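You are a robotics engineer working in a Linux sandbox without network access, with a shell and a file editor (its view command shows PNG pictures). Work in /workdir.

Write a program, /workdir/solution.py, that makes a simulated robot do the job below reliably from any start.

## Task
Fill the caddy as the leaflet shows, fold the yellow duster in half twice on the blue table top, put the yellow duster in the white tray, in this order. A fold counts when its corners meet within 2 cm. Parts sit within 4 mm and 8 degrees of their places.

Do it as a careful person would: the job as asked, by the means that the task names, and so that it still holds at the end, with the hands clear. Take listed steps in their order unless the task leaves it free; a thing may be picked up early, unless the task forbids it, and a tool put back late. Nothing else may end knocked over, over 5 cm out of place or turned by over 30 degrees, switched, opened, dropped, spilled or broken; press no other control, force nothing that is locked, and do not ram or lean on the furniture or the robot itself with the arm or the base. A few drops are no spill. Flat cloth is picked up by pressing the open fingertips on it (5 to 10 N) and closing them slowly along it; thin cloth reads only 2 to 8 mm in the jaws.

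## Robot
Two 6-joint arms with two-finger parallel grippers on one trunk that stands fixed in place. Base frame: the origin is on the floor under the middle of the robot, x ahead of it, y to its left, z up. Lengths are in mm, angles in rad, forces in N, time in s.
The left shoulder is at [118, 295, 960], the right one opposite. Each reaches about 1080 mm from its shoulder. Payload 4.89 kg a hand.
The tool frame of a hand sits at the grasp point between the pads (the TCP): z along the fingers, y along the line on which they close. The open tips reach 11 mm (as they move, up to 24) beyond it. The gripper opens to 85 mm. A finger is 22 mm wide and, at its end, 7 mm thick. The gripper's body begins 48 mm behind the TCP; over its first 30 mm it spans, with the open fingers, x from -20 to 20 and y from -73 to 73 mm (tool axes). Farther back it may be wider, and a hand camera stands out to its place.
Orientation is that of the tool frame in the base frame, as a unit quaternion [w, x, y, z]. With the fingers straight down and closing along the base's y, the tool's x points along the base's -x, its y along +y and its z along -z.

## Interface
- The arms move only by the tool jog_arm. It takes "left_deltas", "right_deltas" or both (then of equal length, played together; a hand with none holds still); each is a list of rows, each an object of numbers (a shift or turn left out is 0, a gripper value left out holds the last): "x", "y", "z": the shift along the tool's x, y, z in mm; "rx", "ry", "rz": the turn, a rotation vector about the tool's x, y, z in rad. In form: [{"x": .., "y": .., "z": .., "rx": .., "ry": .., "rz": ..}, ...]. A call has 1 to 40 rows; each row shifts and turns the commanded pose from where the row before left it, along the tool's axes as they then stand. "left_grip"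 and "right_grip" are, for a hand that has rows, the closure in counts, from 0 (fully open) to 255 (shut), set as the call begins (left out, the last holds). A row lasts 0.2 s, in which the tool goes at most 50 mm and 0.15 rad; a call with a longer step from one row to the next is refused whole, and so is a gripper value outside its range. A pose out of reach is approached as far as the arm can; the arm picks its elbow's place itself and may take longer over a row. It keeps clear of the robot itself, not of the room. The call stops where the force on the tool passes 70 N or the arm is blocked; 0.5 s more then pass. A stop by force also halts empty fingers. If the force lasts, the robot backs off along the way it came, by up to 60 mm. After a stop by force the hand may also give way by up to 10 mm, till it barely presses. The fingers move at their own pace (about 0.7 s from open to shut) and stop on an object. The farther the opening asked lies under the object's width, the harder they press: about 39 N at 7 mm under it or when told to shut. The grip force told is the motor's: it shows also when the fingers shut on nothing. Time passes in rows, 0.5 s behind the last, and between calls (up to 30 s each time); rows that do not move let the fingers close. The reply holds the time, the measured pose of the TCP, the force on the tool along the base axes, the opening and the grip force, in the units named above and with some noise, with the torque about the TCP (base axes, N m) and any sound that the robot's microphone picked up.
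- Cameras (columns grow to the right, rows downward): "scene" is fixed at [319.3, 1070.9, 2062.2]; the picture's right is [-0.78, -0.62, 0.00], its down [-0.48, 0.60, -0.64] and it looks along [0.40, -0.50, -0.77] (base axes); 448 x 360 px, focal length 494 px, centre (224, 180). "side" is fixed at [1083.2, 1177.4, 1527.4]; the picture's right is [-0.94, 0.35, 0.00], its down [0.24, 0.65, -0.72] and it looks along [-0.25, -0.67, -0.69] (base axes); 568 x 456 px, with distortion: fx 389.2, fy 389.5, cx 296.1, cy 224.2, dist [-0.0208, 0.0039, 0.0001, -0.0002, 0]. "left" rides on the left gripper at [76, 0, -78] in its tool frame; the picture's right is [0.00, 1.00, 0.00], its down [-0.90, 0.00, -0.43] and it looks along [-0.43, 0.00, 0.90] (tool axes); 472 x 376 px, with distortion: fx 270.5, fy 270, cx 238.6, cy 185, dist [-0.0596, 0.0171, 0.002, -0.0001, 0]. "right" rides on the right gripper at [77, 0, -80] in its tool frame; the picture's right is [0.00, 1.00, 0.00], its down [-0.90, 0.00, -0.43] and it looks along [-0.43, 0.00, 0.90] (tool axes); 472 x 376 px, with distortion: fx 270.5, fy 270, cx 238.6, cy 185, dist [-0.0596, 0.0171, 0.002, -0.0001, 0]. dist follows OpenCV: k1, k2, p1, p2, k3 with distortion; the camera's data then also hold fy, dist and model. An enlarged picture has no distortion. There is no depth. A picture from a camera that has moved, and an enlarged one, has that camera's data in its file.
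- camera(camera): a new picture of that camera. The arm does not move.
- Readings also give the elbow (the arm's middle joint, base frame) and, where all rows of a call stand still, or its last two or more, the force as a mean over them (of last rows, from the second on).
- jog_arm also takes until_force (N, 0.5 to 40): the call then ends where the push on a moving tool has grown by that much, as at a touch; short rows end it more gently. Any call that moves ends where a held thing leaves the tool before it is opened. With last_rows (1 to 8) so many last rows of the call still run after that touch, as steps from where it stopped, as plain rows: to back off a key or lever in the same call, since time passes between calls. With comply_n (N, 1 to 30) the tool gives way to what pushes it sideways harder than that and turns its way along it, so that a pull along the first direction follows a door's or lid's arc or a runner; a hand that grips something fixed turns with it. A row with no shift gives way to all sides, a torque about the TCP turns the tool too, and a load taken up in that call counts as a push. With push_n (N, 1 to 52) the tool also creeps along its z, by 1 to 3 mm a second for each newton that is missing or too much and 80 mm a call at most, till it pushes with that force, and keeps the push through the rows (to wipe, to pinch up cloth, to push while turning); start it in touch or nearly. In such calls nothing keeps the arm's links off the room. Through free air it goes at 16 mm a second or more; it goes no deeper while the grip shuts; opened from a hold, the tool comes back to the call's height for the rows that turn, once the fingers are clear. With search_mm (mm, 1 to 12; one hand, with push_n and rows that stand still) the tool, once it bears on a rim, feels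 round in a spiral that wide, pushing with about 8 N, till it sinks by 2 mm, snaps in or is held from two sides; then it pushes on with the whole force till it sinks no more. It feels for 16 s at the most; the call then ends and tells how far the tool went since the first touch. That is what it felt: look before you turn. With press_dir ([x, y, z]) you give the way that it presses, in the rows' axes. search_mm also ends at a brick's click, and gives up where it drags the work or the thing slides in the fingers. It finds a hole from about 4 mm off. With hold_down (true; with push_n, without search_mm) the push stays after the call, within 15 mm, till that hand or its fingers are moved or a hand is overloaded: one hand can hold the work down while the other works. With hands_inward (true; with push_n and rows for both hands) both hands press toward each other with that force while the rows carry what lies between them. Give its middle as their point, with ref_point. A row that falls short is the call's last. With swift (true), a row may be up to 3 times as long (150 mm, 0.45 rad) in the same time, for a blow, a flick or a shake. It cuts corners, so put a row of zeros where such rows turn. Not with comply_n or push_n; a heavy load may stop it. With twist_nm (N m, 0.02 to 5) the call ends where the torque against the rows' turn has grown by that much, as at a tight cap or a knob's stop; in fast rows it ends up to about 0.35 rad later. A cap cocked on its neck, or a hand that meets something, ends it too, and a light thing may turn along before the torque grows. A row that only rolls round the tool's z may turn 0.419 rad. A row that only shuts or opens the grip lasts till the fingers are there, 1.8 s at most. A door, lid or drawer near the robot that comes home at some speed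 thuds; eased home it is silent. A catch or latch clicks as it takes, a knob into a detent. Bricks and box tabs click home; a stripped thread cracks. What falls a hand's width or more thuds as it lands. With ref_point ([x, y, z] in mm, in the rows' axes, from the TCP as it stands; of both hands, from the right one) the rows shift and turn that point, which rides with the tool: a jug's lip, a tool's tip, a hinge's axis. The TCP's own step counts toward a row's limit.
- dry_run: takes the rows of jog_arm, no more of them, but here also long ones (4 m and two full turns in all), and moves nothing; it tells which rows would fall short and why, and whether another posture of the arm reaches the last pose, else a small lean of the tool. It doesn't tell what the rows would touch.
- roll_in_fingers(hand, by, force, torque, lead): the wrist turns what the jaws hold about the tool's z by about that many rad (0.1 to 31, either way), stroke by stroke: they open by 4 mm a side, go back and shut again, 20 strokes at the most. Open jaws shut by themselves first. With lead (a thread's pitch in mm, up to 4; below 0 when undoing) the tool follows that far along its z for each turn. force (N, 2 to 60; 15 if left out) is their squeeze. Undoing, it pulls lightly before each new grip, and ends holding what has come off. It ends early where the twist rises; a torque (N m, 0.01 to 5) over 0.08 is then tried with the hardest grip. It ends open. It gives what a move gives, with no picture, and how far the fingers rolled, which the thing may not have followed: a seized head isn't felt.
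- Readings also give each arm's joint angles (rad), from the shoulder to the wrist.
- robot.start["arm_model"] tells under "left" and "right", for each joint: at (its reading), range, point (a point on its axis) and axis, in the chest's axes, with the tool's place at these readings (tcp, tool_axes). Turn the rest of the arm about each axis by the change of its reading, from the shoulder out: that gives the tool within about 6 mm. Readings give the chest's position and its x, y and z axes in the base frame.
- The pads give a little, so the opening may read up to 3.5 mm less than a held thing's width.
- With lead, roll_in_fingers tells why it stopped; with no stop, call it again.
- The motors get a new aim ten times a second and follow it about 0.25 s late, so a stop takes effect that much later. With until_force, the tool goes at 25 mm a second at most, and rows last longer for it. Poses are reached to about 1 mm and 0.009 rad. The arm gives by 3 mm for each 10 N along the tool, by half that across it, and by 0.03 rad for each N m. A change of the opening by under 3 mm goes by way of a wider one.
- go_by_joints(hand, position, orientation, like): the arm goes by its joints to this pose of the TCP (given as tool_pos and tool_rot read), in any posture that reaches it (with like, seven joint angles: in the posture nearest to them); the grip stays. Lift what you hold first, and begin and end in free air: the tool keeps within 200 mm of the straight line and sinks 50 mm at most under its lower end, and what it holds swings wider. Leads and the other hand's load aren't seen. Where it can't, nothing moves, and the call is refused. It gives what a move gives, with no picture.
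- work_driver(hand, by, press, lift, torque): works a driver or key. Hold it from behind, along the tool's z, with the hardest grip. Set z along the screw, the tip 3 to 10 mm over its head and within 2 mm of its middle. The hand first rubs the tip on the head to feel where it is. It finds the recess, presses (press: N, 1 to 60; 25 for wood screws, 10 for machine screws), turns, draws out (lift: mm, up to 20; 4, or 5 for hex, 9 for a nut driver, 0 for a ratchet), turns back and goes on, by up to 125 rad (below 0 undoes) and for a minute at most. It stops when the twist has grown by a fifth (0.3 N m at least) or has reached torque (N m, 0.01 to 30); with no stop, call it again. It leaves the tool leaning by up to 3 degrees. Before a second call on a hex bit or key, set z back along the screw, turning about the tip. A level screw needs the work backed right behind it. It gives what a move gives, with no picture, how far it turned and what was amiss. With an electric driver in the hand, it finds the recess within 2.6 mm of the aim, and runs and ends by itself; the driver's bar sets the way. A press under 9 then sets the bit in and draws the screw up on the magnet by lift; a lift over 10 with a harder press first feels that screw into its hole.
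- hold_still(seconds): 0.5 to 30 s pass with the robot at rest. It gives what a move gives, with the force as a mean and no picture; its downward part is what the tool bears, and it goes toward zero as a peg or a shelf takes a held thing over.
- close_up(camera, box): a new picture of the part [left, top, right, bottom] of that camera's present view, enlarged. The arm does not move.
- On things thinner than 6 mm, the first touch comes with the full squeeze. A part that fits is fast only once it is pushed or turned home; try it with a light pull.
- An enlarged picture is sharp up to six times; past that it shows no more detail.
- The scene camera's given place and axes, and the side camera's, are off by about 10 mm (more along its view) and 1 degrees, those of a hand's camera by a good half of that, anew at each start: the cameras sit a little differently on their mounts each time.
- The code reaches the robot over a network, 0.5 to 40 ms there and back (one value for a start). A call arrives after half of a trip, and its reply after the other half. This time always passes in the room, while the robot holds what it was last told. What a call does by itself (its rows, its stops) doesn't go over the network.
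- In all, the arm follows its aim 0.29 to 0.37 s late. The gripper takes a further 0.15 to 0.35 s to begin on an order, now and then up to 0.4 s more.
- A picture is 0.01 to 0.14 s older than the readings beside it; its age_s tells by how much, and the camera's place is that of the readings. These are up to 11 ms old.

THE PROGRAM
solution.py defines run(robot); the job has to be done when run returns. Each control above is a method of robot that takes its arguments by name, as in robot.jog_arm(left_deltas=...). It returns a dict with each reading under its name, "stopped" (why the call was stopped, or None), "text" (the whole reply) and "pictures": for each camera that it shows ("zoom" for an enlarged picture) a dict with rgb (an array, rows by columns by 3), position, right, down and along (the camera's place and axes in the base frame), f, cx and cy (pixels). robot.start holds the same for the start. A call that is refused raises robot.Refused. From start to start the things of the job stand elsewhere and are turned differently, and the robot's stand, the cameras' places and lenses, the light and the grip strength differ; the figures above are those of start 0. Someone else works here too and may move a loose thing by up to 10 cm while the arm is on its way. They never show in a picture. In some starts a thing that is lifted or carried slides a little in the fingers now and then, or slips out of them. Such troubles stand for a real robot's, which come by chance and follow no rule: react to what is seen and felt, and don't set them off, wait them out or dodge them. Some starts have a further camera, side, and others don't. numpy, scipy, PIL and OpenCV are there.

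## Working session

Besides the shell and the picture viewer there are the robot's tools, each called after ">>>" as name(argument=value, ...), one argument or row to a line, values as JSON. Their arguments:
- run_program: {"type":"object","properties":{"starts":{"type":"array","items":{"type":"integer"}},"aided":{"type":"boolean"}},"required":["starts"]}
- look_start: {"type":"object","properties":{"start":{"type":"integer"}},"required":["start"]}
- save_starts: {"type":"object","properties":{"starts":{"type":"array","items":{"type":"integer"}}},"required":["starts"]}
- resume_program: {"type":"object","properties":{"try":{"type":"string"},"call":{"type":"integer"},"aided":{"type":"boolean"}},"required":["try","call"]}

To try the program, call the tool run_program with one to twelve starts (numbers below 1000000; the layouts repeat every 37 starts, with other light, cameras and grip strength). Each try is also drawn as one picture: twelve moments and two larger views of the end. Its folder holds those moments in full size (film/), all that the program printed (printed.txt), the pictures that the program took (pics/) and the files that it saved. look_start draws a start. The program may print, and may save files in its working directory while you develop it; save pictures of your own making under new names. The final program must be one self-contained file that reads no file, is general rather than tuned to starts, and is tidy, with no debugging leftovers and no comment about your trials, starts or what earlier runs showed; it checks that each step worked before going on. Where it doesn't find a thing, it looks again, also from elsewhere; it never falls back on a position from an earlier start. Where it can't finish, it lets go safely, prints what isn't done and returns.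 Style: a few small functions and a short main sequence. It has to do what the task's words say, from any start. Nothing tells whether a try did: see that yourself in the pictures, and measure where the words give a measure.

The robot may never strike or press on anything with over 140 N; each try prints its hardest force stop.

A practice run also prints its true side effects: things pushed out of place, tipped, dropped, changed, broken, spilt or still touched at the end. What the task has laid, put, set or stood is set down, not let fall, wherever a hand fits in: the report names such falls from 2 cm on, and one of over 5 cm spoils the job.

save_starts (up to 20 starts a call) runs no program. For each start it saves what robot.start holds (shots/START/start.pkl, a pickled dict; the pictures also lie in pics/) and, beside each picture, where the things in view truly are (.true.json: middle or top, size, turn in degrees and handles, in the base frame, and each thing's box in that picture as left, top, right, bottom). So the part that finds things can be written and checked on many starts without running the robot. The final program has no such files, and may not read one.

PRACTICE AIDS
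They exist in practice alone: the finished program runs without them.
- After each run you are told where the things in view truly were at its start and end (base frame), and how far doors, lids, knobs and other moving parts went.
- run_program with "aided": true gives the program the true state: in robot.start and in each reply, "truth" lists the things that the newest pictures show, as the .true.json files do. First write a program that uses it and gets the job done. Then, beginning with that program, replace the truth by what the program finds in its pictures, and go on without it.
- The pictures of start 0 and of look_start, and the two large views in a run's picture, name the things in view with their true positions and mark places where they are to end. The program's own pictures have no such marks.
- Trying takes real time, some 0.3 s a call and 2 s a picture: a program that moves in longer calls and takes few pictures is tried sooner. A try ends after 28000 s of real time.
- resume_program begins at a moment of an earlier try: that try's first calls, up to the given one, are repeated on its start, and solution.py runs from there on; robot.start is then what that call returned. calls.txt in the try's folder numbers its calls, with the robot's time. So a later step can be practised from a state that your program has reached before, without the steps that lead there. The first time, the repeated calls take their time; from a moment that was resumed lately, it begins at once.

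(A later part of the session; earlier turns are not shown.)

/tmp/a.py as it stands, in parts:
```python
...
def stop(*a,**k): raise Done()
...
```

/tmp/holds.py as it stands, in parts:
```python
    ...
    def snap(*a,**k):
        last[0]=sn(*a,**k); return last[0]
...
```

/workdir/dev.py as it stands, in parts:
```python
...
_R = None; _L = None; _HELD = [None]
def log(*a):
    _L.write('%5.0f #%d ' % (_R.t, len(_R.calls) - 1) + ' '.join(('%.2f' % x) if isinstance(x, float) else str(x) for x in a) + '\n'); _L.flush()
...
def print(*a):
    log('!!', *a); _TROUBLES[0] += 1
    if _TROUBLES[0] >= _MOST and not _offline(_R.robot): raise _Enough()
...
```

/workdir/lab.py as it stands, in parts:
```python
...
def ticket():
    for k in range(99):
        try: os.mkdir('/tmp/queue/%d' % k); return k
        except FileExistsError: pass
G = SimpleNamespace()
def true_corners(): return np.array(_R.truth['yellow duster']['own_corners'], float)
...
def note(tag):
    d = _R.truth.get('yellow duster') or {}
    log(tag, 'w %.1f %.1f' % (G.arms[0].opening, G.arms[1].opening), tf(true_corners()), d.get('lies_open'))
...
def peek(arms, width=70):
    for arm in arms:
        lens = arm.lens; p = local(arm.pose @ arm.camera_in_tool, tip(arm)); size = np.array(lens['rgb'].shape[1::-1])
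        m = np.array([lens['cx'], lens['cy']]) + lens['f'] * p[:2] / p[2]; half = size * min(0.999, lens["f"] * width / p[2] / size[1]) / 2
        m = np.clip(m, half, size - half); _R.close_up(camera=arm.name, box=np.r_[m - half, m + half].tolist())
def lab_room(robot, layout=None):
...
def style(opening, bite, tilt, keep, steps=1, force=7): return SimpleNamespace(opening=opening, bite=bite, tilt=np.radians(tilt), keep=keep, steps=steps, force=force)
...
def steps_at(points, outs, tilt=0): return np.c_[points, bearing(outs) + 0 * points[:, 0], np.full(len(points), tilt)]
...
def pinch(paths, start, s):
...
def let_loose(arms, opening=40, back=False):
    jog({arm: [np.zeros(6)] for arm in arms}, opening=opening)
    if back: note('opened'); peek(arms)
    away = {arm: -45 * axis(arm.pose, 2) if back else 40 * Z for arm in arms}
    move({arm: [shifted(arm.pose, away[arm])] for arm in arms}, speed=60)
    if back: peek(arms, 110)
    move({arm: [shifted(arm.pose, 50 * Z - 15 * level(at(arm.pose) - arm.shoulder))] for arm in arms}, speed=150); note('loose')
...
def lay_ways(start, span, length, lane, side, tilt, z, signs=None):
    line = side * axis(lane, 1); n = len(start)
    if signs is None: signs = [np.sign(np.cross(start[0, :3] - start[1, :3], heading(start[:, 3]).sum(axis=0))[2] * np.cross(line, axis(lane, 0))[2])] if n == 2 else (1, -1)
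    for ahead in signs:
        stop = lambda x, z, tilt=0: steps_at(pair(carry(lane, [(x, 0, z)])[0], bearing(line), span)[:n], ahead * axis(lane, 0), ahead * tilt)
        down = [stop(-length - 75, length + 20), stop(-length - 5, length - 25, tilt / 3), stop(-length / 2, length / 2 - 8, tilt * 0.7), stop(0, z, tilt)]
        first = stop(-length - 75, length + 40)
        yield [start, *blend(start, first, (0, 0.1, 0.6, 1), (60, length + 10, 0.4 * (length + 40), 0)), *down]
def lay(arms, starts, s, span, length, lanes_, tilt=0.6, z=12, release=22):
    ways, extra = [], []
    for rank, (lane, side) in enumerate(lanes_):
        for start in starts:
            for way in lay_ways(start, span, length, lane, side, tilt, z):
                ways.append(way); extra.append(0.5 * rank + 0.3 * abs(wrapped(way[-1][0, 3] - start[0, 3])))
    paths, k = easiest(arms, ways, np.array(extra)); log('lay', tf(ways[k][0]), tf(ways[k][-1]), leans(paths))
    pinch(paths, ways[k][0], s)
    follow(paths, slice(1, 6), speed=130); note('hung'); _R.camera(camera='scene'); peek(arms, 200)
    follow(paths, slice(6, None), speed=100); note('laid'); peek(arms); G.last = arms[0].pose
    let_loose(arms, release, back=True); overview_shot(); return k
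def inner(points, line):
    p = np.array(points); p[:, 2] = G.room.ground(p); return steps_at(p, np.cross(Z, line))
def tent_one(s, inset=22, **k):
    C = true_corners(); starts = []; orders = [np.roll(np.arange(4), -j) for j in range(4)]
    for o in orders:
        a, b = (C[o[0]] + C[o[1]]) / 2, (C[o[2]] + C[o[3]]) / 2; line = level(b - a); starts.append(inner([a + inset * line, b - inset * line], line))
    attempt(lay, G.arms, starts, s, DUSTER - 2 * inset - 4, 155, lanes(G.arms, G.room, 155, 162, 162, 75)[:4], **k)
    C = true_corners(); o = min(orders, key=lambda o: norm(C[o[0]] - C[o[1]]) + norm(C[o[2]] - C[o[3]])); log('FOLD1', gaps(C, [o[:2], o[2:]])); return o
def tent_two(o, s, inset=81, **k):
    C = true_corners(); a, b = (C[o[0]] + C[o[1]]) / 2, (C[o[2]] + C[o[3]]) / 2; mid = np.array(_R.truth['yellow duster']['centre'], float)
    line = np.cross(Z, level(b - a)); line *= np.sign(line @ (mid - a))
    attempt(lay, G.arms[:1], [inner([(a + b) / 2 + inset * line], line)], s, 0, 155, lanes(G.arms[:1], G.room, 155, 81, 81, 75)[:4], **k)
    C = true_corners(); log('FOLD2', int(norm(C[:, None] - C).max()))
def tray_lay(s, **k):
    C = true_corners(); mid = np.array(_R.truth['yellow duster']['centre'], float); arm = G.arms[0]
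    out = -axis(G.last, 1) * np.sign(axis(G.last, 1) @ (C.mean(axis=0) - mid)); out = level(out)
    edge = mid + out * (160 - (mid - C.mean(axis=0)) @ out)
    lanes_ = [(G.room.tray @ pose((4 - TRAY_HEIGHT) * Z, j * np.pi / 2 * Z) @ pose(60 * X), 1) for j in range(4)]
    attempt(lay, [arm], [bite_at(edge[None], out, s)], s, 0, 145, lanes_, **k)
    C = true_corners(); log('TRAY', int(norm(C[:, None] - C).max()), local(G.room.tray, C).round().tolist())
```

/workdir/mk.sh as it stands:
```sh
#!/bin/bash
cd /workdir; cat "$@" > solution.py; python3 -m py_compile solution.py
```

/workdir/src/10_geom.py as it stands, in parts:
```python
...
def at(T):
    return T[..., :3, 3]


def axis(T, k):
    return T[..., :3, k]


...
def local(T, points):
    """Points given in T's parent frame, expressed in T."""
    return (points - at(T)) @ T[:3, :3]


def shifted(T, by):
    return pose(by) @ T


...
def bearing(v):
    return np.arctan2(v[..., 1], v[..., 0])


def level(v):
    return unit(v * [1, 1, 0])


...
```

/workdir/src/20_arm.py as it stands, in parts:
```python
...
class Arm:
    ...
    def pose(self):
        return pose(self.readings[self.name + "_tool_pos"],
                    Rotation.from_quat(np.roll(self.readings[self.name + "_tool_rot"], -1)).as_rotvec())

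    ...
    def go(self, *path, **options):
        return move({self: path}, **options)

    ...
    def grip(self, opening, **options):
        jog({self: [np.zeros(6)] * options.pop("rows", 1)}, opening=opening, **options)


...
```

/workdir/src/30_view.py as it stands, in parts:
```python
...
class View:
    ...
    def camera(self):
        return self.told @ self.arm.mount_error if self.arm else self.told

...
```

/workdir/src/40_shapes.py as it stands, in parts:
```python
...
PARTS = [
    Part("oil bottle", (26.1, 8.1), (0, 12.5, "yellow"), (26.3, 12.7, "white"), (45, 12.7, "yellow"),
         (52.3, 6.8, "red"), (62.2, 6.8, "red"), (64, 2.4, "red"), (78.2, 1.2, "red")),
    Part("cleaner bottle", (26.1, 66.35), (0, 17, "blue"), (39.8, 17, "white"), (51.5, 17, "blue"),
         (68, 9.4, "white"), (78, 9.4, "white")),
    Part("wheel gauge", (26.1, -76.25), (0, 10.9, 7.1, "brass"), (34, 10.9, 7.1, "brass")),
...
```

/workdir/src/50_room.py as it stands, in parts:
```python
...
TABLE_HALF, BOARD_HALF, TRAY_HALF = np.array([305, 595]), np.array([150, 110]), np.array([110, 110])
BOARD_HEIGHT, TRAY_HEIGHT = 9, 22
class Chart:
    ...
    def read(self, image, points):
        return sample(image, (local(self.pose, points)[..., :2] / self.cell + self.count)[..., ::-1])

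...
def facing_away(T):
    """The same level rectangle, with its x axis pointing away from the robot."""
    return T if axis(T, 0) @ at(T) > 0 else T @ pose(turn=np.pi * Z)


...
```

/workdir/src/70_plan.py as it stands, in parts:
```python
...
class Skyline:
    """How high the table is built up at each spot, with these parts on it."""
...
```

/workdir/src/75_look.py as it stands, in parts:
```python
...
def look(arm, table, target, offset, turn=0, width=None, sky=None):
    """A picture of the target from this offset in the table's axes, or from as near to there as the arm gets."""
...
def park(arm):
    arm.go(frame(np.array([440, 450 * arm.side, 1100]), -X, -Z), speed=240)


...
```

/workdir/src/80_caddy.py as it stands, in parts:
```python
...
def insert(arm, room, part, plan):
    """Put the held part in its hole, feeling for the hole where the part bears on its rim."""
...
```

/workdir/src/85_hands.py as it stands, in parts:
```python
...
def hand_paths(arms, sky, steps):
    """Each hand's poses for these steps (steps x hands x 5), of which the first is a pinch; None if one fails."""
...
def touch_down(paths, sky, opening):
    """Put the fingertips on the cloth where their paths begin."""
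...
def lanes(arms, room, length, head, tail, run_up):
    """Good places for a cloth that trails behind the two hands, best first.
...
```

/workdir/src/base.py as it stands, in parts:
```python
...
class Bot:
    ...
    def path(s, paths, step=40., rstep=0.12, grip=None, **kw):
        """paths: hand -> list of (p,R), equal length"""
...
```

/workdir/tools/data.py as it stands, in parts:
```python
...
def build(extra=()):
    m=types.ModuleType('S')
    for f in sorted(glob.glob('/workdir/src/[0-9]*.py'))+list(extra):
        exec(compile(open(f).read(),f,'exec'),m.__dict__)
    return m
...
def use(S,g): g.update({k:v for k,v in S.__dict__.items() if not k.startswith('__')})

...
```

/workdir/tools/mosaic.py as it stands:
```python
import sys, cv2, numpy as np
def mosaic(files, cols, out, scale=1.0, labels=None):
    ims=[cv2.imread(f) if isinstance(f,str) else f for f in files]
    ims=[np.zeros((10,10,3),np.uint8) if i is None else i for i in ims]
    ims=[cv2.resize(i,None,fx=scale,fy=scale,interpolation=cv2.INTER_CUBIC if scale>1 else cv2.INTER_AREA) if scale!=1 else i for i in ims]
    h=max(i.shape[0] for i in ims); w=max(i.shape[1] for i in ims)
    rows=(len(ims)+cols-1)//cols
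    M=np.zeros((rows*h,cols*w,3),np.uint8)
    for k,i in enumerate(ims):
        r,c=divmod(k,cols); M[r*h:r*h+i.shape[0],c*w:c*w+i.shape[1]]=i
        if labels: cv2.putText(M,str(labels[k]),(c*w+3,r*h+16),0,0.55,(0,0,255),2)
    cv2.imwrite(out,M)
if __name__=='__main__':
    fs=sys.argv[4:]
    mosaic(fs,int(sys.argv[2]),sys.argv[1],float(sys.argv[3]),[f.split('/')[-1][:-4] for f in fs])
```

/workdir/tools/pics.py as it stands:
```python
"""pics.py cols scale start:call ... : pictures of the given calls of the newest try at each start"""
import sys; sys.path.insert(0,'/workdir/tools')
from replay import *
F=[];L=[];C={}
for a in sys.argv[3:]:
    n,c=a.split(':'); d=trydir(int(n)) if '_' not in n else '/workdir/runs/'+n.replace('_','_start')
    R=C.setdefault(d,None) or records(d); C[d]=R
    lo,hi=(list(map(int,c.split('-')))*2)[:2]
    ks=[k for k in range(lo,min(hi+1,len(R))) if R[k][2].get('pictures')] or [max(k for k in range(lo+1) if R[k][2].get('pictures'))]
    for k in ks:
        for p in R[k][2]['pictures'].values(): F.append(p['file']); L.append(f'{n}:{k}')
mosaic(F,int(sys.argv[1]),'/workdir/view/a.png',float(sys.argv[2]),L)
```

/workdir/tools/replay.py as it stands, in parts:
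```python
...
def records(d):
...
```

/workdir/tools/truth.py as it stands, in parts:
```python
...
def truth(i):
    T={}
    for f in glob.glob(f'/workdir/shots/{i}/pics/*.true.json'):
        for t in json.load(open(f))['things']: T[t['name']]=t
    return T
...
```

View /workdir/view/a.png

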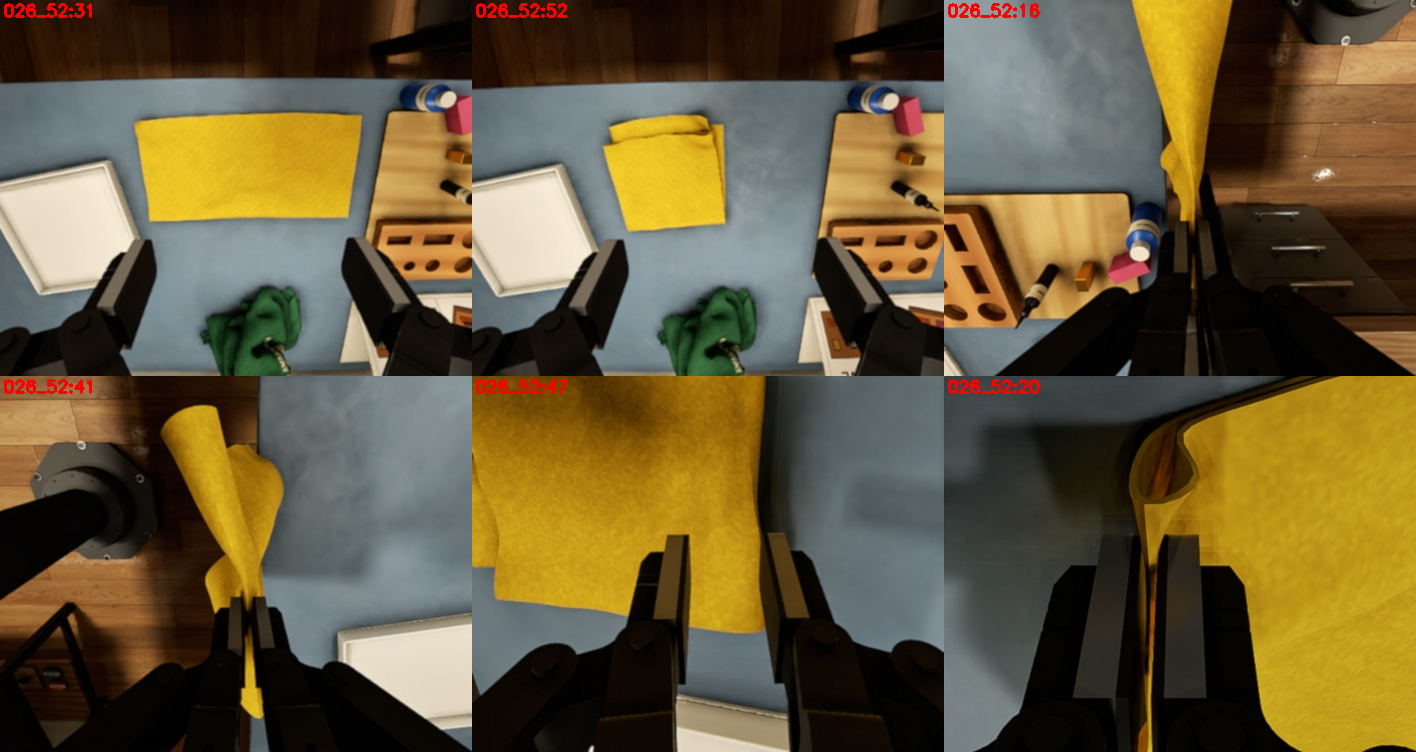

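```bash
cd /workdir; cat > exp.py <<'E'

def side_look(p, off=(-120, -60, 110)):
    look(G.arms[0], G.room.table, p, off, width=110, sky=G.sky)
def _run(robot):
    arms, room, T = lab_room(robot, 15)
    G.sky = Skyline(room, PARTS); note('flat'); arm = arms[0]; park(arms[1])
    C = true_corners(); mid = C.mean(axis=0); c = C[3] * [1, 1, 0] + 740 * Z; out = level(c - mid)
    side_look(c - 25 * out); side_look(c - 25 * out, (-30, -150, 110)); note('looked')
    snap(arm); arm.readings.update(_R.hold_still(seconds=15)); snap(arm); note('waited')
    for inset, force in ((12, 10), (26, 25)):
        paths = hand_paths([arm], G.sky, [steps_at((c - inset * out)[None], out)])
        touch_down(paths, G.sky, 0); arm.grip(None, push_n=force, rows=10); arm.go(shifted(arm.pose, 50 * Z)); snap(arm); note('pressed %d' % force)
    side_look(c - 25 * out); side_look(c - 25 * out, (-30, -150, 110))
    p = C[2] + 60 * level(C[1] - C[2]) + 30 * level(C[3] - C[2]); line = level(C[3] - C[2])
    start = inner([p], line); paths = hand_paths([arm], G.sky, [start]); pinch(paths, start, style(40, 0, 0, 0)); let_loose([arm])
    side_look(p, (-150, 20, 100)); note('bump')
E
./mk.sh src/[0-9]*.py dev.py lab.py exp.py
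```

```text
(no output)
```

>>> resume_program(
  try="021_start52",
  call=70,
  aided=true,
)

```text
start 52: the program ran to its end; ended at 218 s after 49 calls; force stops 0; side effects: none; picture: runs/027_start52/film.png
truly, at the start (base frame, mm): cleaner bottle middle [593.0, 442.0, 779.0], turned -50.0 degrees; oil bottle middle [611.0, 381.0, 779.0], turned -110.0 degrees; graphite tube middle [730.0, 525.0, 794.0], turned -90.0 degrees; wheel gauge middle [678.0, 523.0, 766.0], turned 179.0 degrees; grease pot middle [706.0, 424.0, 766.0], turned 86.0 degrees; abrasive block middle [617.0, 504.0, 765.0], turned -155.0 degrees; wheel brush middle [604.0, 748.0, 758.0], turned -70.0 degrees; yellow duster middle [723.0, 195.0, 758.0], its own corners [[765.0, 220.0, 741.0], [810.0, 153.0, 763.0], [641.0, 191.0, 741.0], [654.0, 284.0, 741.0]], 23% lying open; blue table top top [880.0, 250.0, 740.0], turned -90.0 degrees; white tray inside top [815.0, -98.0, 744.0], turned -80.0 degrees; white tray middle [815.0, -98.0, 751.0], turned -80.0 degrees
truly, at the end (base frame, mm): cleaner bottle middle [593.0, 442.0, 779.0], turned -50.0 degrees; oil bottle middle [750.0, 680.0, 779.0], turned -110.0 degrees; graphite tube middle [730.0, 525.0, 794.0], turned -90.0 degrees; wheel gauge middle [678.0, 523.0, 766.0], turned 179.0 degrees; grease pot middle [690.0, 680.0, 757.0], turned 86.0 degrees; abrasive block middle [617.0, 504.0, 765.0], turned -155.0 degrees; wheel brush middle [604.0, 748.0, 758.0], turned -70.0 degrees; yellow duster middle [761.0, 219.0, 742.0], its own corners [[908.0, 45.0, 758.0], [589.0, 73.0, 741.0], [600.0, 383.0, 741.0], [936.0, 377.0, 746.0]], 97% lying open; blue table top top [880.0, 250.0, 740.0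], turned -90.0 degrees; white tray inside top [815.0, -98.0, 744.0], turned -80.0 degrees; small parts board middle [765.0, 520.0, 744.0], turned -90.0 degrees; track care caddy middle [848.0, 520.0, 760.0], turned -90.0 degrees
```

```bash
cd /workdir; cat runs/027_start52/log.txt; python3 tools/pics.py 4 0.75 027_52:2-90
```

```text
  132 #1 layout 15
  132 #1 flat w 40.9 40.6 [[35,-205,18],[-284,-193,1],[-277,136,1],[57,122,11]] 0.99
  146 #8 looked w 85.1 40.6 [[35,-205,18],[-284,-193,1],[-277,136,1],[57,122,11]] 0.99
  163 #13 waited w 85.1 40.6 [[35,-205,18],[-284,-193,1],[-277,136,1],[57,122,11]] 0.99
  177 #22 pressed 10 w 0.0 40.6 [[35,-205,18],[-284,-193,1],[-277,136,1],[58,123,7]] 0.99
  189 #31 pressed 25 w 0.0 40.6 [[35,-205,18],[-284,-193,1],[-277,136,1],[58,124,6]] 0.99
  210 #42   weak [(2.9, 5.6)] [(2.9, 5.5)]
  210 #42 pinched w 2.9 40.6 [[27,-205,18],[-291,-177,1],[-279,118,4],[54,128,7]] 0.95
  214 #46 loose w 40.6 40.6 [[28,-205,18],[-291,-177,1],[-280,133,1],[56,127,6]] 0.97
  218 #49 bump w 85.0 40.6 [[28,-205,18],[-291,-177,1],[-280,133,1],[56,127,6]] 0.97
  218 #49 end, cpu 1.54
```

View /workdir/view/a.png

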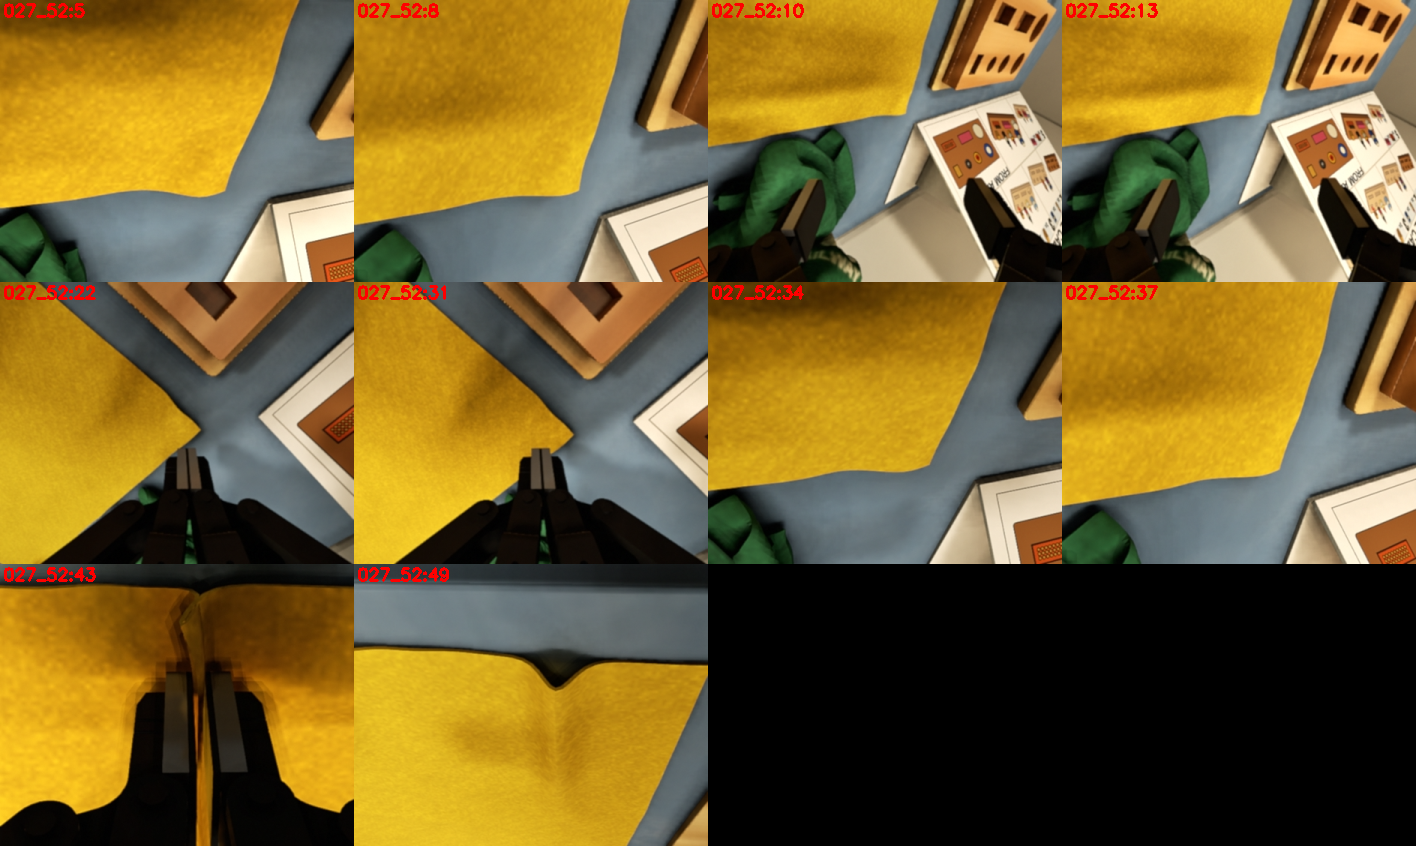

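```bash
cd /workdir
cat tools/truth.py; sed -n 1,40p tools/data.py | cut -c1-170; python3 - <<'E'
import sys; sys.path.insert(0,'tools')
from data import *
from truth import truth
S=build(); use(S,globals())
for i in range(37):
    T=truth(i); t=T['blue table top']; F=facing_away(pose(t['top'],np.radians(t['yaw']+90)*Z))
    L,R=local(F,np.array([[60,420,960],[60,-420,960.]]))[:,:2].round().astype(int).tolist()
    tr=T.get('white tray') or T.get('white tray inside'); c=local(F,np.array(tr.get('centre',tr.get('top')),float))[:2].round().astype(int).tolist()
    yaw=(tr['yaw']-np.degrees(bearing(axis(F,0)))+45)%90-45
    near=[n[:9]+str(local(F,np.array(T[n]['centre'],float))[:2].round().astype(int).tolist()).replace(' ','') for n in T if n in [p.name for p in PARTS] and local(F,np.array(T[n]['centre'],float))[1]<100]
    print(i,int(round(np.degrees(bearing(axis(F,0))))),L,R,c,int(round(yaw)),*near)
E
```

```text
import json,glob,numpy as np
def truth(i):
    T={}
    for f in glob.glob(f'/workdir/shots/{i}/pics/*.true.json'):
        for t in json.load(open(f))['things']: T[t['name']]=t
    return T
def tframe(T):
    t=T['blue table top']; a=np.radians(t['yaw']+90)
    R=np.array([[np.cos(a),-np.sin(a),0],[np.sin(a),np.cos(a),0],[0,0,1]]); o=np.array(t['top'])
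    return R,o,t['yaw']+90
"""Offline access to the collected picture sets."""
import sys,pickle,glob,types; sys.path.insert(0,'/workdir/tools'); sys.path.insert(0,'/workdir')
import numpy as np, cv2
from mosaic import mosaic
def build(extra=()):
    m=types.ModuleType('S')
    for f in sorted(glob.glob('/workdir/src/[0-9]*.py'))+list(extra):
        exec(compile(open(f).read(),f,'exec'),m.__dict__)
    return m
class FakeArm:
    def __init__(s): s.mount_error=np.eye(4); s.balance=None; s.pose=None; s.opening=None
def load(S,path):
    d=pickle.load(open(path,'rb')); arm=FakeArm(); views=[]
    for tag,p,tool,op in d['out']:
        p=dict(p); p['rgb']=cv2.imdecode(p['rgb'],1); arm.pose,arm.opening=tool,op
        v=S.View(p,arm); v.tag=tag; views.append(v)
    T=d['truth']; t=T['blue table top']; a=np.radians(t['yaw']+90)
    return types.SimpleNamespace(views=views,arm=arm,truth=T,TF=S.pose(t['top'],a*S.Z),d=d,name=path.split('start')[1].split('/')[0])
def sets(): return sorted(glob.glob('/workdir/runs/*/data.pkl'))
def bgr(v): return np.clip(v.rgb[:,:,::-1],0,255).astype(np.uint8).copy()
def calibrate(S,D):
    t=D.truth['track care caddy']; T=S.pose(np.array(t['centre'])*[1,1,0]+[0,0,771],np.radians(t['yaw']+90)*S.Z)
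    vs=[D.views[i] for i in (1,2,3,4,5,7,11,12)]
    D.caddy,q=S.fit_edges(S.CADDY,T,vs,(9,9,9,6,6,4,3,2,1.5,1.5),[30,30,30,0,0,.1],calibrate=True); return q
def true_pose(S,D,part):
    """upright parts only"""
    t=D.truth[part.name]; return S.pose(np.array(t['centre'])-[0,0,t['size'][2]/2],np.radians(t['yaw']+90)*S.Z)
def draw(S,v,shape,T,im=None,s=1,col=(0,255,0)):
    im=cv2.resize(bgr(v),None,fx=s,fy=s,interpolation=cv2.INTER_CUBIC) if im is None else im
    p,t=shape.edges(S.local(T,S.at(v.camera)))
    for q in (v.project(S.carry(T,p))+.5)*s-.5: cv2.circle(im,tuple(np.round(q*4).astype(int).tolist()),4,col,-1,cv2.LINE_AA,2)
    return im
def use(S,g): g.update({k:v for k,v in S.__dict__.items() if not k.startswith('__')})

PAL=dict(table=(120,80,40),wood=(90,130,150),brass=(0,120,120),white=(255,255,255),black=(60,60,60),yellow=(0,255,255),blue=(255,0,0),red=(0,0,255),pink=(200,100,255),ora
def classes(v):
    im=np.zeros(v.rgb.shape,np.uint8); im[:]=(0,90,0)
    for n in ['brass','table','wood','white','black','yellow','blue','red','pink','orange']: im[v.shows[n]]=PAL[n]
    im[v.clear==0]//=3
    return im
0 0 [-870, 220] [-870, -620] [-103, -383] -30 oil bottl[-50,46] wheel gau[-214,19]
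1 -45 [-1135, 189] [-541, -405] [-148, -404] 5 cleaner b[-105,91] grease po[-170,28]
2 -45 [-1134, 239] [-540, -355] [-127, -414] 7 grease po[-75,27]
3 0 [-820, 270] [-820, -570] [-65, -334] -26 cleaner b[-77,99]
4 -45 [-1134, 239] [-540, -355] [-114, -432] -18 wheel bru[-206,54]
5 -45 [-1135, 139] [-541, -455] [-143, -412] 25 wheel gau[-40,38] grease po[-257,53]
6 -45 [-1184, 189] [-590, -405] [-108, -384] -33 oil bottl[-57,95]
7 0 [-820, 270] [-820, -570] [-110, -401] -4 grease po[-65,53] abrasive [-150,50]
8 -45 [-1135, 139] [-541, -455] [-60, -411] -24 wheel gau[-292,28] grease po[-100,27]
9 -45 [-1134, 239] [-540, -355] [-78, -387] -8 grease po[-265,50] abrasive [-151,100]
10 0 [-820, 170] [-820, -670] [-51, -406] 7 grease po[-137,61]
11 -45 [-1135, 189] [-541, -405] [-103, -365] -25 cleaner b[-204,11] oil bottl[-266,72]
12 -45 [-1134, 239] [-540, -355] [-57, -330] 8 oil bottl[-209,95] wheel bru[-264,49]
13 0 [-820, 270] [-820, -570] [-64, -385] 25 grease po[-211,13] wheel bru[-273,78]
14 0 [-820, 270] [-820, -570] [-141, -404] -3 grease po[-80,59]
15 0 [-820, 170] [-820, -670] [-65, -348] 10
16 -45 [-1135, 189] [-541, -405] [-133, -429] 12 oil bottl[-168,13] wheel bru[-21,82]
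17 -45 [-1135, 189] [-541, -405] [-146, -374] 6 abrasive [-255,93]
18 -45 [-1134, 239] [-540, -355] [-51, -417] 28 oil bottl[-150,65]
19 0 [-820, 270] [-820, -570] [-111, -419] -3 cleaner b[-138,80] oil bottl[-156,16]
20 0 [-870, 170] [-870, -670] [-76, -331] -29
21 0 [-870, 170] [-870, -670] [-58, -415] -36 wheel gau[-255,54] wheel bru[-188,59]
22 0 [-920, 220] [-920, -620] [-74, -372] 3 abrasive [-21,97]
23 0 [-870, 220] [-870, -620] [-109, -351] -22 cleaner b[-217,91] grease po[-88,61] abrasive [-276,5]
24 0 [-870, 220] [-870, -620] [-129, -367] -25 wheel gau[-252,96] wheel bru[-55,45]
25 0 [-820, 270] [-820, -570] [-58, -376] -7 oil bottl[-270,65] grease po[-166,68]
26 0 [-870, 220] [-870, -620] [-131, -346] 29 oil bottl[-217,76] wheel bru[-262,96]
27 -45 [-1134, 239] [-540, -355] [-52, -375] -14 wheel bru[-239,21]
28 -45 [-1135, 139] [-541, -455] [-104, -361] -13
29 0 [-820, 270] [-820, -570] [-122, -418] 36 oil bottl[-256,93] grease po[-191,93] wheel bru[-159,23]
30 -45 [-1135, 189] [-541, -405] [-133, -414] 1 abrasive [-230,11] wheel bru[-127,35]
31 0 [-820, 270] [-820, -570] [-131, -331] -15 cleaner b[-260,2] grease po[-231,79] abrasive [-63,21]
32 0 [-820, 270] [-820, -570] [-128, -348] -35 grease po[-115,4]
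33 0 [-820, 270] [-820, -570] [-75, -416] -26 wheel gau[-145,7] wheel bru[-257,72]
34 0 [-820, 270] [-820, -570] [-77, -437] 8 oil bottl[-78,43] wheel gau[-142,99] wheel bru[-204,83]
35 0 [-870, 220] [-870, -620] [-76, -390] 34 oil bottl[-141,26]
36 0 [-820, 270] [-820, -570] [-96, -400] -7 grease po[-14,58] abrasive [-275,97] wheel bru[-208,29]
```

```bash
cd /workdir; ls runs/021_start52/pics/027* runs/021_start15/pics/ | tr '\n' ' ' | cut -c1-600; python3 - <<'E'
import sys; sys.path.insert(0,'tools')
from replay import *
import glob
F=[];L=[]
for d in sorted(glob.glob('runs/021_*')):
    R=records(d)
    for k,(n,kw,r) in enumerate(R):
        if n=='camera' and kw.get('camera') in('left','right') and r.get('pictures'):
            F.append(list(r['pictures'].values())[0]['file']); L.append(d[-7:]+':%d'%k)
print(len(F))
mosaic(F[:30],6,'view/a.png',0.55,L[:30])
E
```

```text
runs/021_start52/pics/027_left.json runs/021_start52/pics/027_left.png  runs/021_start15/pics/: 000_left.json 000_left.png 000_right.json 000_right.png 000_scene.json 000_scene.png 000_side.json 000_side.png 003_scene.json 003_scene.png 026_left.json 026_left.png 040_zoom.json 040_zoom.png 041_zoom.json 041_zoom.png 047_zoom.json 047_zoom.png 048_zoom.json 048_zoom.png 052_zoom.json 052_zoom.png 053_zoom.json 053_zoom.png 058_left.json 058_left.png 072_zoom.json 072_zoom.png 073_zoom.json 073_zoom.png 078_zoom.json 078_zoom.png 079_zoom.json 079_zoom.png 084_zoom.json 084_zoom.png 085_zoom.jso
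18
```

View /workdir/view/a.png

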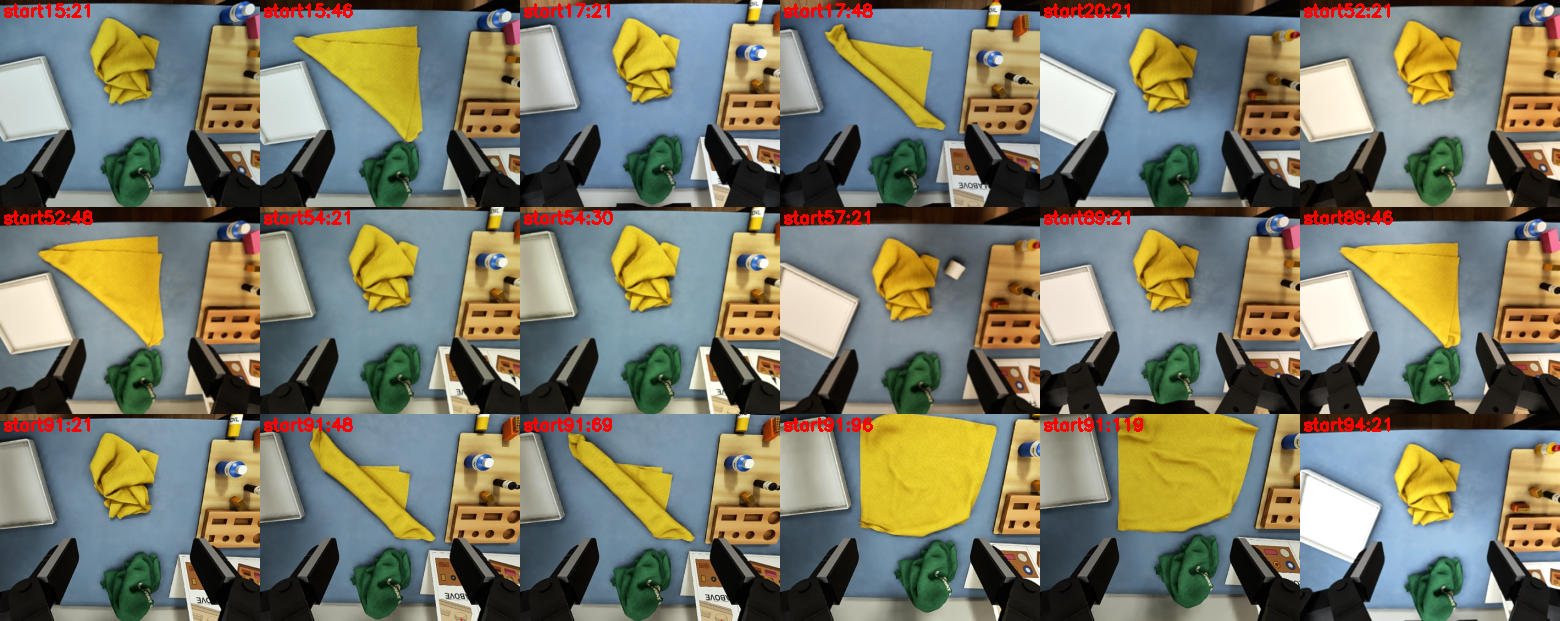

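```bash
cd /workdir; python3 - <<'E'
import sys; sys.path.insert(0,'tools')
from replay import *
import cv2,numpy as np
ims=[]
for d,k,box in (('021_start52',21,(130,20,330,200)),('021_start91',96,(130,0,430,270)),('021_start91',119,(130,0,430,270))):
    R=records('runs/'+d); f=list(R[k][2]['pictures'].values())[0]['file']; im=cv2.imread(f)[box[1]:box[3],box[0]:box[2]]
    ims.append(cv2.resize(im,(500,450),interpolation=cv2.INTER_CUBIC))
cv2.imwrite('view/a.png',np.hstack(ims))
E
grep -E "tent|sheet|state|laid|loose|pinched|!!" runs/021_start91/log.txt | cut -c1-170 | tail -14
```

```text
  165 #69 sheet [[-241,-187,0],[-160,21,0]] [[27,-200,10],[-250,-200,10]] [8,0,0,0,0,0,0,0,0] [23,30,21,17,15,15,8,8,17] flap ahead
  198 #80 pinched w 2.9 1.9 [[-165,35,2],[22,118,15],[-179,36,1],[-259,-201,1]] 0.29
  213 #85 laid w 2.9 1.5 [[-231,-192,1],[-250,118,1],[5,-8,1],[33,-208,1]] 0.79
  217 #90 loose w 39.9 39.5 [[-231,-190,1],[-250,118,1],[5,-9,1],[-5,-234,16]] 0.83
  226 #96 state w 85.3 39.5 [[-231,-190,1],[-250,118,1],[5,-9,1],[-5,-234,16]] 0.83
  226 #96 sheet [[-219,-175,0],[-237,105,0]] [[35,-200,10],[-258,-200,10]] [6,6,5,2,0,0,0,0,0] [6,6,9,8,15,15,8,8,17] flap ahead
  256 #110 pinched w 0.2 2.3 [[-197,-190,0],[-216,112,1],[6,-8,1],[44,-242,7]] 0.79
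  256 #112 !! missed
  261 #115 loose w 39.8 40.2 [[-222,-201,1],[-227,112,1],[6,-10,1],[41,-246,6]] 0.84
  273 #119 state w 84.8 40.2 [[-222,-201,1],[-227,112,1],[6,-10,1],[41,-246,6]] 0.84
  298 #132 pinched w 8.5 3.2 [[-234,-203,1],[-238,85,1],[-18,-37,0],[45,-242,6]] 0.77
  310 #141 !! a move stopped in row 2 (left hand): the arm was blocked (arm near the other arm); the commanded pose is now the measured one
    except Trouble as t: log('!!', t); let_loose(G.arms); return None
  File "solution.py", line 1500, in let_loose
```

View /workdir/view/a.png

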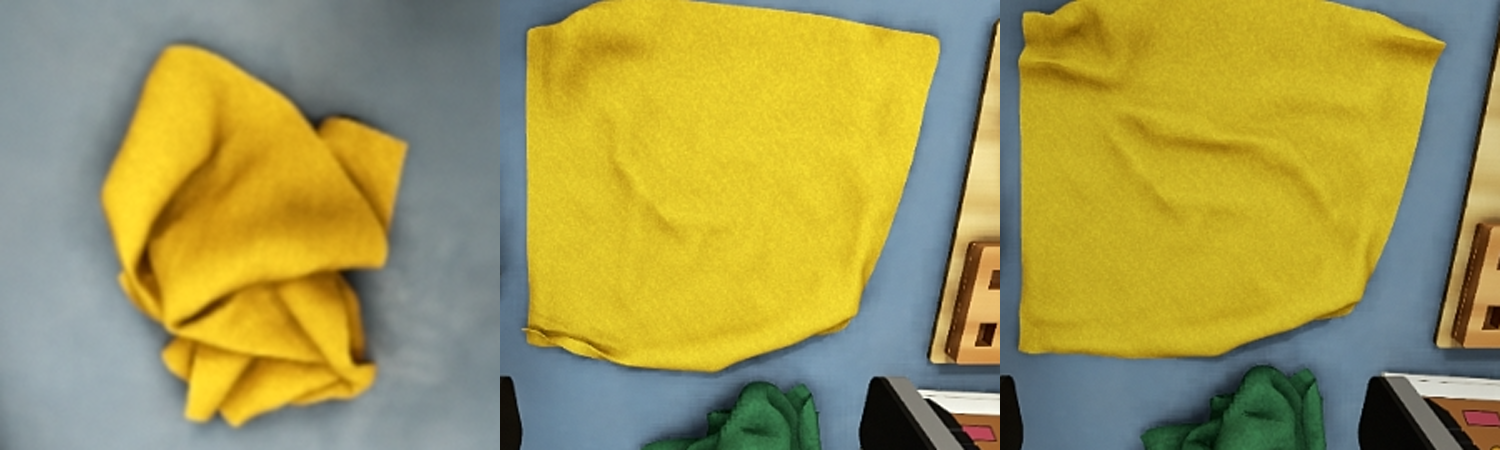

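```bash
cd /workdir; python3 - <<'E'
s=open('lab.py').read()
s=s.replace("""        first = stop(-length - 75, length + 40)
""","""        first = stop(-length - 75, length + 40)
        e = -TABLE_HALF[0] - local(G.room.table, at(lane))[0]
        if G.over == 'edge': first, down = stop(e - 55, length + 40), [stop(e - 55, 50), stop(e + 10, 38, tilt / 2), stop(e / 2, 25, tilt * 0.8), stop(0, z, tilt)]
        if G.over == 'rim': first, down = stop(-length - 95, length + 50), [stop(-length - 90, length + 3), stop(-length - 10, length - 30, tilt / 3), stop(-length / 2, length / 2, tilt * 0.7), stop(0, z, tilt)]
""")
s=s.replace("lanes(G.arms, G.room, 155, 162, 162, 75)[:4], **k)","edge_lanes(-130), **k)").replace("lanes(G.arms[:1], G.room, 155, 81, 81, 75)[:4], **k)","edge_lanes(-110), **k)")
s=s.replace("def inner(points","def edge_lanes(x, y=-12): G.over = 'edge'; return [(G.room.table @ pose((x, y, 0)), 1 if G.arms[0].side > 0 else -1)]\ndef inner(points")
s=s.replace("    lanes_ = [(G.room.tray @ pose((4 - TRAY_HEIGHT) * Z, j * np.pi / 2 * Z) @ pose(60 * X), 1) for j in range(4)]","    G.over = 'rim'; lanes_ = [(G.room.tray @ pose((4 - TRAY_HEIGHT) * Z, j * np.pi / 2 * Z) @ pose(58 * X), 1) for j in range(4)]")
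s=s.replace("""    out = -axis(G.last, 1) * np.sign(axis(G.last, 1) @ (C.mean(axis=0) - mid)); out = level(out)
    edge = mid + out * (160 - (mid - C.mean(axis=0)) @ out)
""","""    out = axis(G.room.table, 0); edge = mid + out * (160 - (mid - C.mean(axis=0)) @ out)
""")
s=s.replace("_R.camera(camera='scene'); peek(arms, 200)","peek(arms, 200)")
open('lab.py','w').write(s)
open('exp.py','w').write('''
def _run(robot):
    k = ticket(); s = style(40, 0, 0, 0); log('variant', k)
    arms, room, T = lab_room(robot, 15)
    G.sky = Skyline(room, PARTS); note('flat')
    o = tent_one(s)
    tent_two(o, s, 70)
    tray_lay(style(50, 56, 0, 0))
''')
E
python3 /tmp/t2.py; rm -rf /tmp/queue; mkdir /tmp/queue; chmod 777 /tmp/queue; ./mk.sh src/[0-9]*.py dev.py lab.py exp.py
```

```text
layout 15
lay [[-128,128,0],[-128,-153,0]] [[-130,126,12],[-130,-150,12]] [0,0,0,0,0,0,17,28,34] [0,0,0,0,0,0,17,28,24]
FOLD1 [325, 325]
lay [[-128,-19,0]] [[-110,-12,12]] [0,0,0,0,0,0,17,28,34]
FOLD2 325
lay [[-58,-20,0]] [[-55,-405,16]] [5,5,5,2,0,0,11,17,23]
TRAY 0 [[-268.0, -90.0, -21.0], [-268.0, -90.0, -21.0], [-268.0, -90.0, -21.0], [-268.0, -90.0, -21.0]]
0.6
layout 22
lay [[-128,128,0],[-128,-153,0]] [[-130,126,12],[-130,-150,12]] [0,0,0,0,0,0,17,28,19] [8,8,15,0,0,0,17,13,16]
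FOLD1 [325, 325]
lay [[-128,-19,0]] [[-110,-12,12]] [0,0,0,0,0,0,17,28,29]
FOLD2 325
!! no way
TRAY 0 [[-278.0, -112.0, -21.0], [-278.0, -112.0, -21.0], [-278.0, -112.0, -21.0], [-278.0, -112.0, -21.0]]
0.7
layout 20
lay [[-128,128,0],[-128,-153,0]] [[-130,126,12],[-130,-150,12]] [0,0,0,0,0,0,17,28,34] [0,0,8,0,0,0,17,31,9]
FOLD1 [325, 325]
lay [[-128,-19,0]] [[-110,-12,12]] [0,0,0,0,0,0,17,28,19]
FOLD2 325
lay [[-58,-20,0]] [[-104,-382,16]] [5,5,5,8,15,15,19,28,24]
TRAY 0 [[-142.0, -220.0, -21.0], [-142.0, -220.0, -21.0], [-142.0, -220.0, -21.0], [-142.0, -220.0, -21.0]]
0.5
layout 17
lay [[-127,-153,0],[-128,128,0]] [[-130,-151,12],[-130,126,12]] [0,0,0,0,0,0,17,28,34] [38,30,30,0,0,0,2,2,26]
FOLD1 [325, 325]
lay [[-127,-19,0]] [[-110,-12,12]] [0,0,0,0,0,0,17,28,34]
FOLD2 325
lay [[-58,-20,0]] [[-140,-432,16]] [5,5,5,2,0,0,11,24,19]
TRAY 0 [[-278.0, -25.0, -21.0], [-278.0, -25.0, -21.0], [-278.0, -25.0, -21.0], [-278.0, -25.0, -21.0]]
0.5
```

>>> resume_program(
  try="021_start52",
  call=70,
  aided=true,
)

```text
start 52: the program ran to its end; ended at 238 s after 69 calls; force stops 0; side effects: none; picture: runs/028_start52/film.png
truly, at the start (base frame, mm): cleaner bottle middle [593.0, 442.0, 779.0], turned -50.0 degrees; oil bottle middle [611.0, 381.0, 779.0], turned -110.0 degrees; graphite tube middle [730.0, 525.0, 794.0], turned -90.0 degrees; wheel gauge middle [678.0, 523.0, 766.0], turned 179.0 degrees; grease pot middle [706.0, 424.0, 766.0], turned 86.0 degrees; abrasive block middle [617.0, 504.0, 765.0], turned -155.0 degrees; wheel brush middle [604.0, 748.0, 758.0], turned -70.0 degrees; yellow duster middle [723.0, 195.0, 758.0], its own corners [[765.0, 220.0, 741.0], [810.0, 153.0, 763.0], [641.0, 191.0, 741.0], [654.0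, 284.0, 741.0]], 23% lying open; blue table top top [880.0, 250.0, 740.0], turned -90.0 degrees; white tray inside top [815.0, -98.0, 744.0], turned -80.0 degrees; white tray middle [815.0, -98.0, 751.0], turned -80.0 degrees
truly, at the end (base frame, mm): cleaner bottle middle [593.0, 442.0, 779.0], turned -50.0 degrees; oil bottle middle [750.0, 680.0, 779.0], turned -110.0 degrees; graphite tube middle [730.0, 525.0, 794.0], turned -90.0 degrees; wheel gauge middle [678.0, 523.0, 766.0], turned 179.0 degrees; grease pot middle [690.0, 680.0, 757.0], turned 86.0 degrees; abrasive block middle [617.0, 504.0, 765.0], turned -155.0 degrees; wheel brush middle [604.0, 748.0, 758.0], turned -70.0 degrees; yellow duster middle [827.0, -98.0, 755.0], its own corners [[878.0, 32.0, 783.0], [765.0, -67.0, 746.0], [788.0, -56.0, 754.0], [888.0, 29.0, 772.0]], 25% lying open; blue table top top [880.0, 250.0, 740.0], turned -90.0 degrees; white tray inside top [815.0, -98.0, 744.0], turned -80.0 degrees; white tray middle [815.0, -98.0, 751.0], turned -80.0 degrees; green t-shirt middle [1049.0, 220.0, 775.0], its own corners (two of the hem, then the upper outer ends) [[968.0, 225.0, 742.0], [1044.0, 243.0, 741.0], [1065.0, 122.0, 741.0], [988.0, 293.0, 743.0]], the middle of its top edge [1141.0, 167.0, 742.0], 18% lying open
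```

```bash
cd /workdir; cat runs/028_start52/log.txt; python3 tools/pics.py 6 0.5 028_52:14-99
```

```text
  132 #0 variant 0
  132 #1 layout 15
  132 #1 flat w 40.9 40.6 [[35,-205,18],[-284,-193,1],[-277,136,1],[57,122,11]] 0.99
  132 #1 lay [[-111,107,0],[-124,-177,0]] [[-130,126,12],[-130,-150,12]] [0,0,0,0,0,0,17,28,34] [0,0,0,0,0,0,17,28,24]
  153 #11   weak [(2.4, 11.6)] [(2.4, 11.5)]
  153 #11 pinched w 2.4 2.2 [[22,-209,17],[-268,-193,1],[-260,138,1],[40,124,12]] 0.91
  159 #14 hung w 2.4 2.2 [[-352,-178,-103],[-357,-166,-101],[-364,155,-107],[-341,147,-103]] 0.11
  163 #17 laid w 2.4 2.2 [[-278,-185,1],[-276,-174,3],[-283,154,4],[-283,152,2]] 0.48
  164 #20 opened w 22.2 22.4 [[-280,-184,1],[-278,-174,3],[-283,154,4],[-283,152,2]] 0.50
  167 #26 loose w 22.2 22.4 [[-280,-184,1],[-278,-174,3],[-283,154,4],[-283,152,2]] 0.50
  177 #30 FOLD1 [10, 2]
  177 #30 lay [[-211,-12,0]] [[-110,-12,12]] [0,0,0,0,0,0,17,28,34]
  187 #36 pinched w 2.0 22.4 [[-284,-169,1],[-281,-159,3],[-283,139,4],[-282,140,3]] 0.45
  193 #38 hung w 2.0 22.4 [[-362,66,-225],[-344,-61,-104],[-354,-82,-107],[-403,77,-212]] 0.13
  197 #40 laid w 2.0 22.4 [[-321,40,-64],[-257,-74,11],[-258,-90,2],[-326,60,-51]] 0.31
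  198 #42 opened w 22.1 22.4 [[-323,42,-64],[-257,-74,11],[-259,-90,1],[-331,61,-52]] 0.31
  201 #46 loose w 22.1 22.4 [[-323,42,-64],[-257,-74,11],[-259,-90,1],[-331,61,-52]] 0.31
  208 #50 FOLD2 175
  208 #50 lay [[-164,-6,0]] [[-55,-405,16]] [0,0,0,0,0,0,11,17,23]
  220 #55 pinched w 5.1 22.4 [[-336,49,-43],[-242,-73,11],[-244,-88,6],[-335,65,-30]] 0.29
  225 #57 hung w 4.5 22.4 [[-38,-110,1],[-138,-188,44],[-125,-135,48],[-27,-110,1]] 0.11
  229 #59 laid w 4.5 22.4 [[-2,-216,42],[-115,-318,6],[-91,-307,17],[8,-221,31]] 0.24
  230 #61 opened w 22.4 22.4 [[-2,-217,43],[-115,-317,6],[-91,-306,15],[8,-221,32]] 0.25
  233 #65 loose w 22.4 22.4 [[-2,-218,43],[-115,-317,6],[-92,-306,14],[8,-221,32]] 0.25
  238 #69 TRAY 158 [[-117.0, 85.0, 21.0], [-39.0, -44.0, -16.0], [-46.0, -19.0, -8.0], [-112.0, 94.0, 10.0]]
  238 #69 end, cpu 2.12
```

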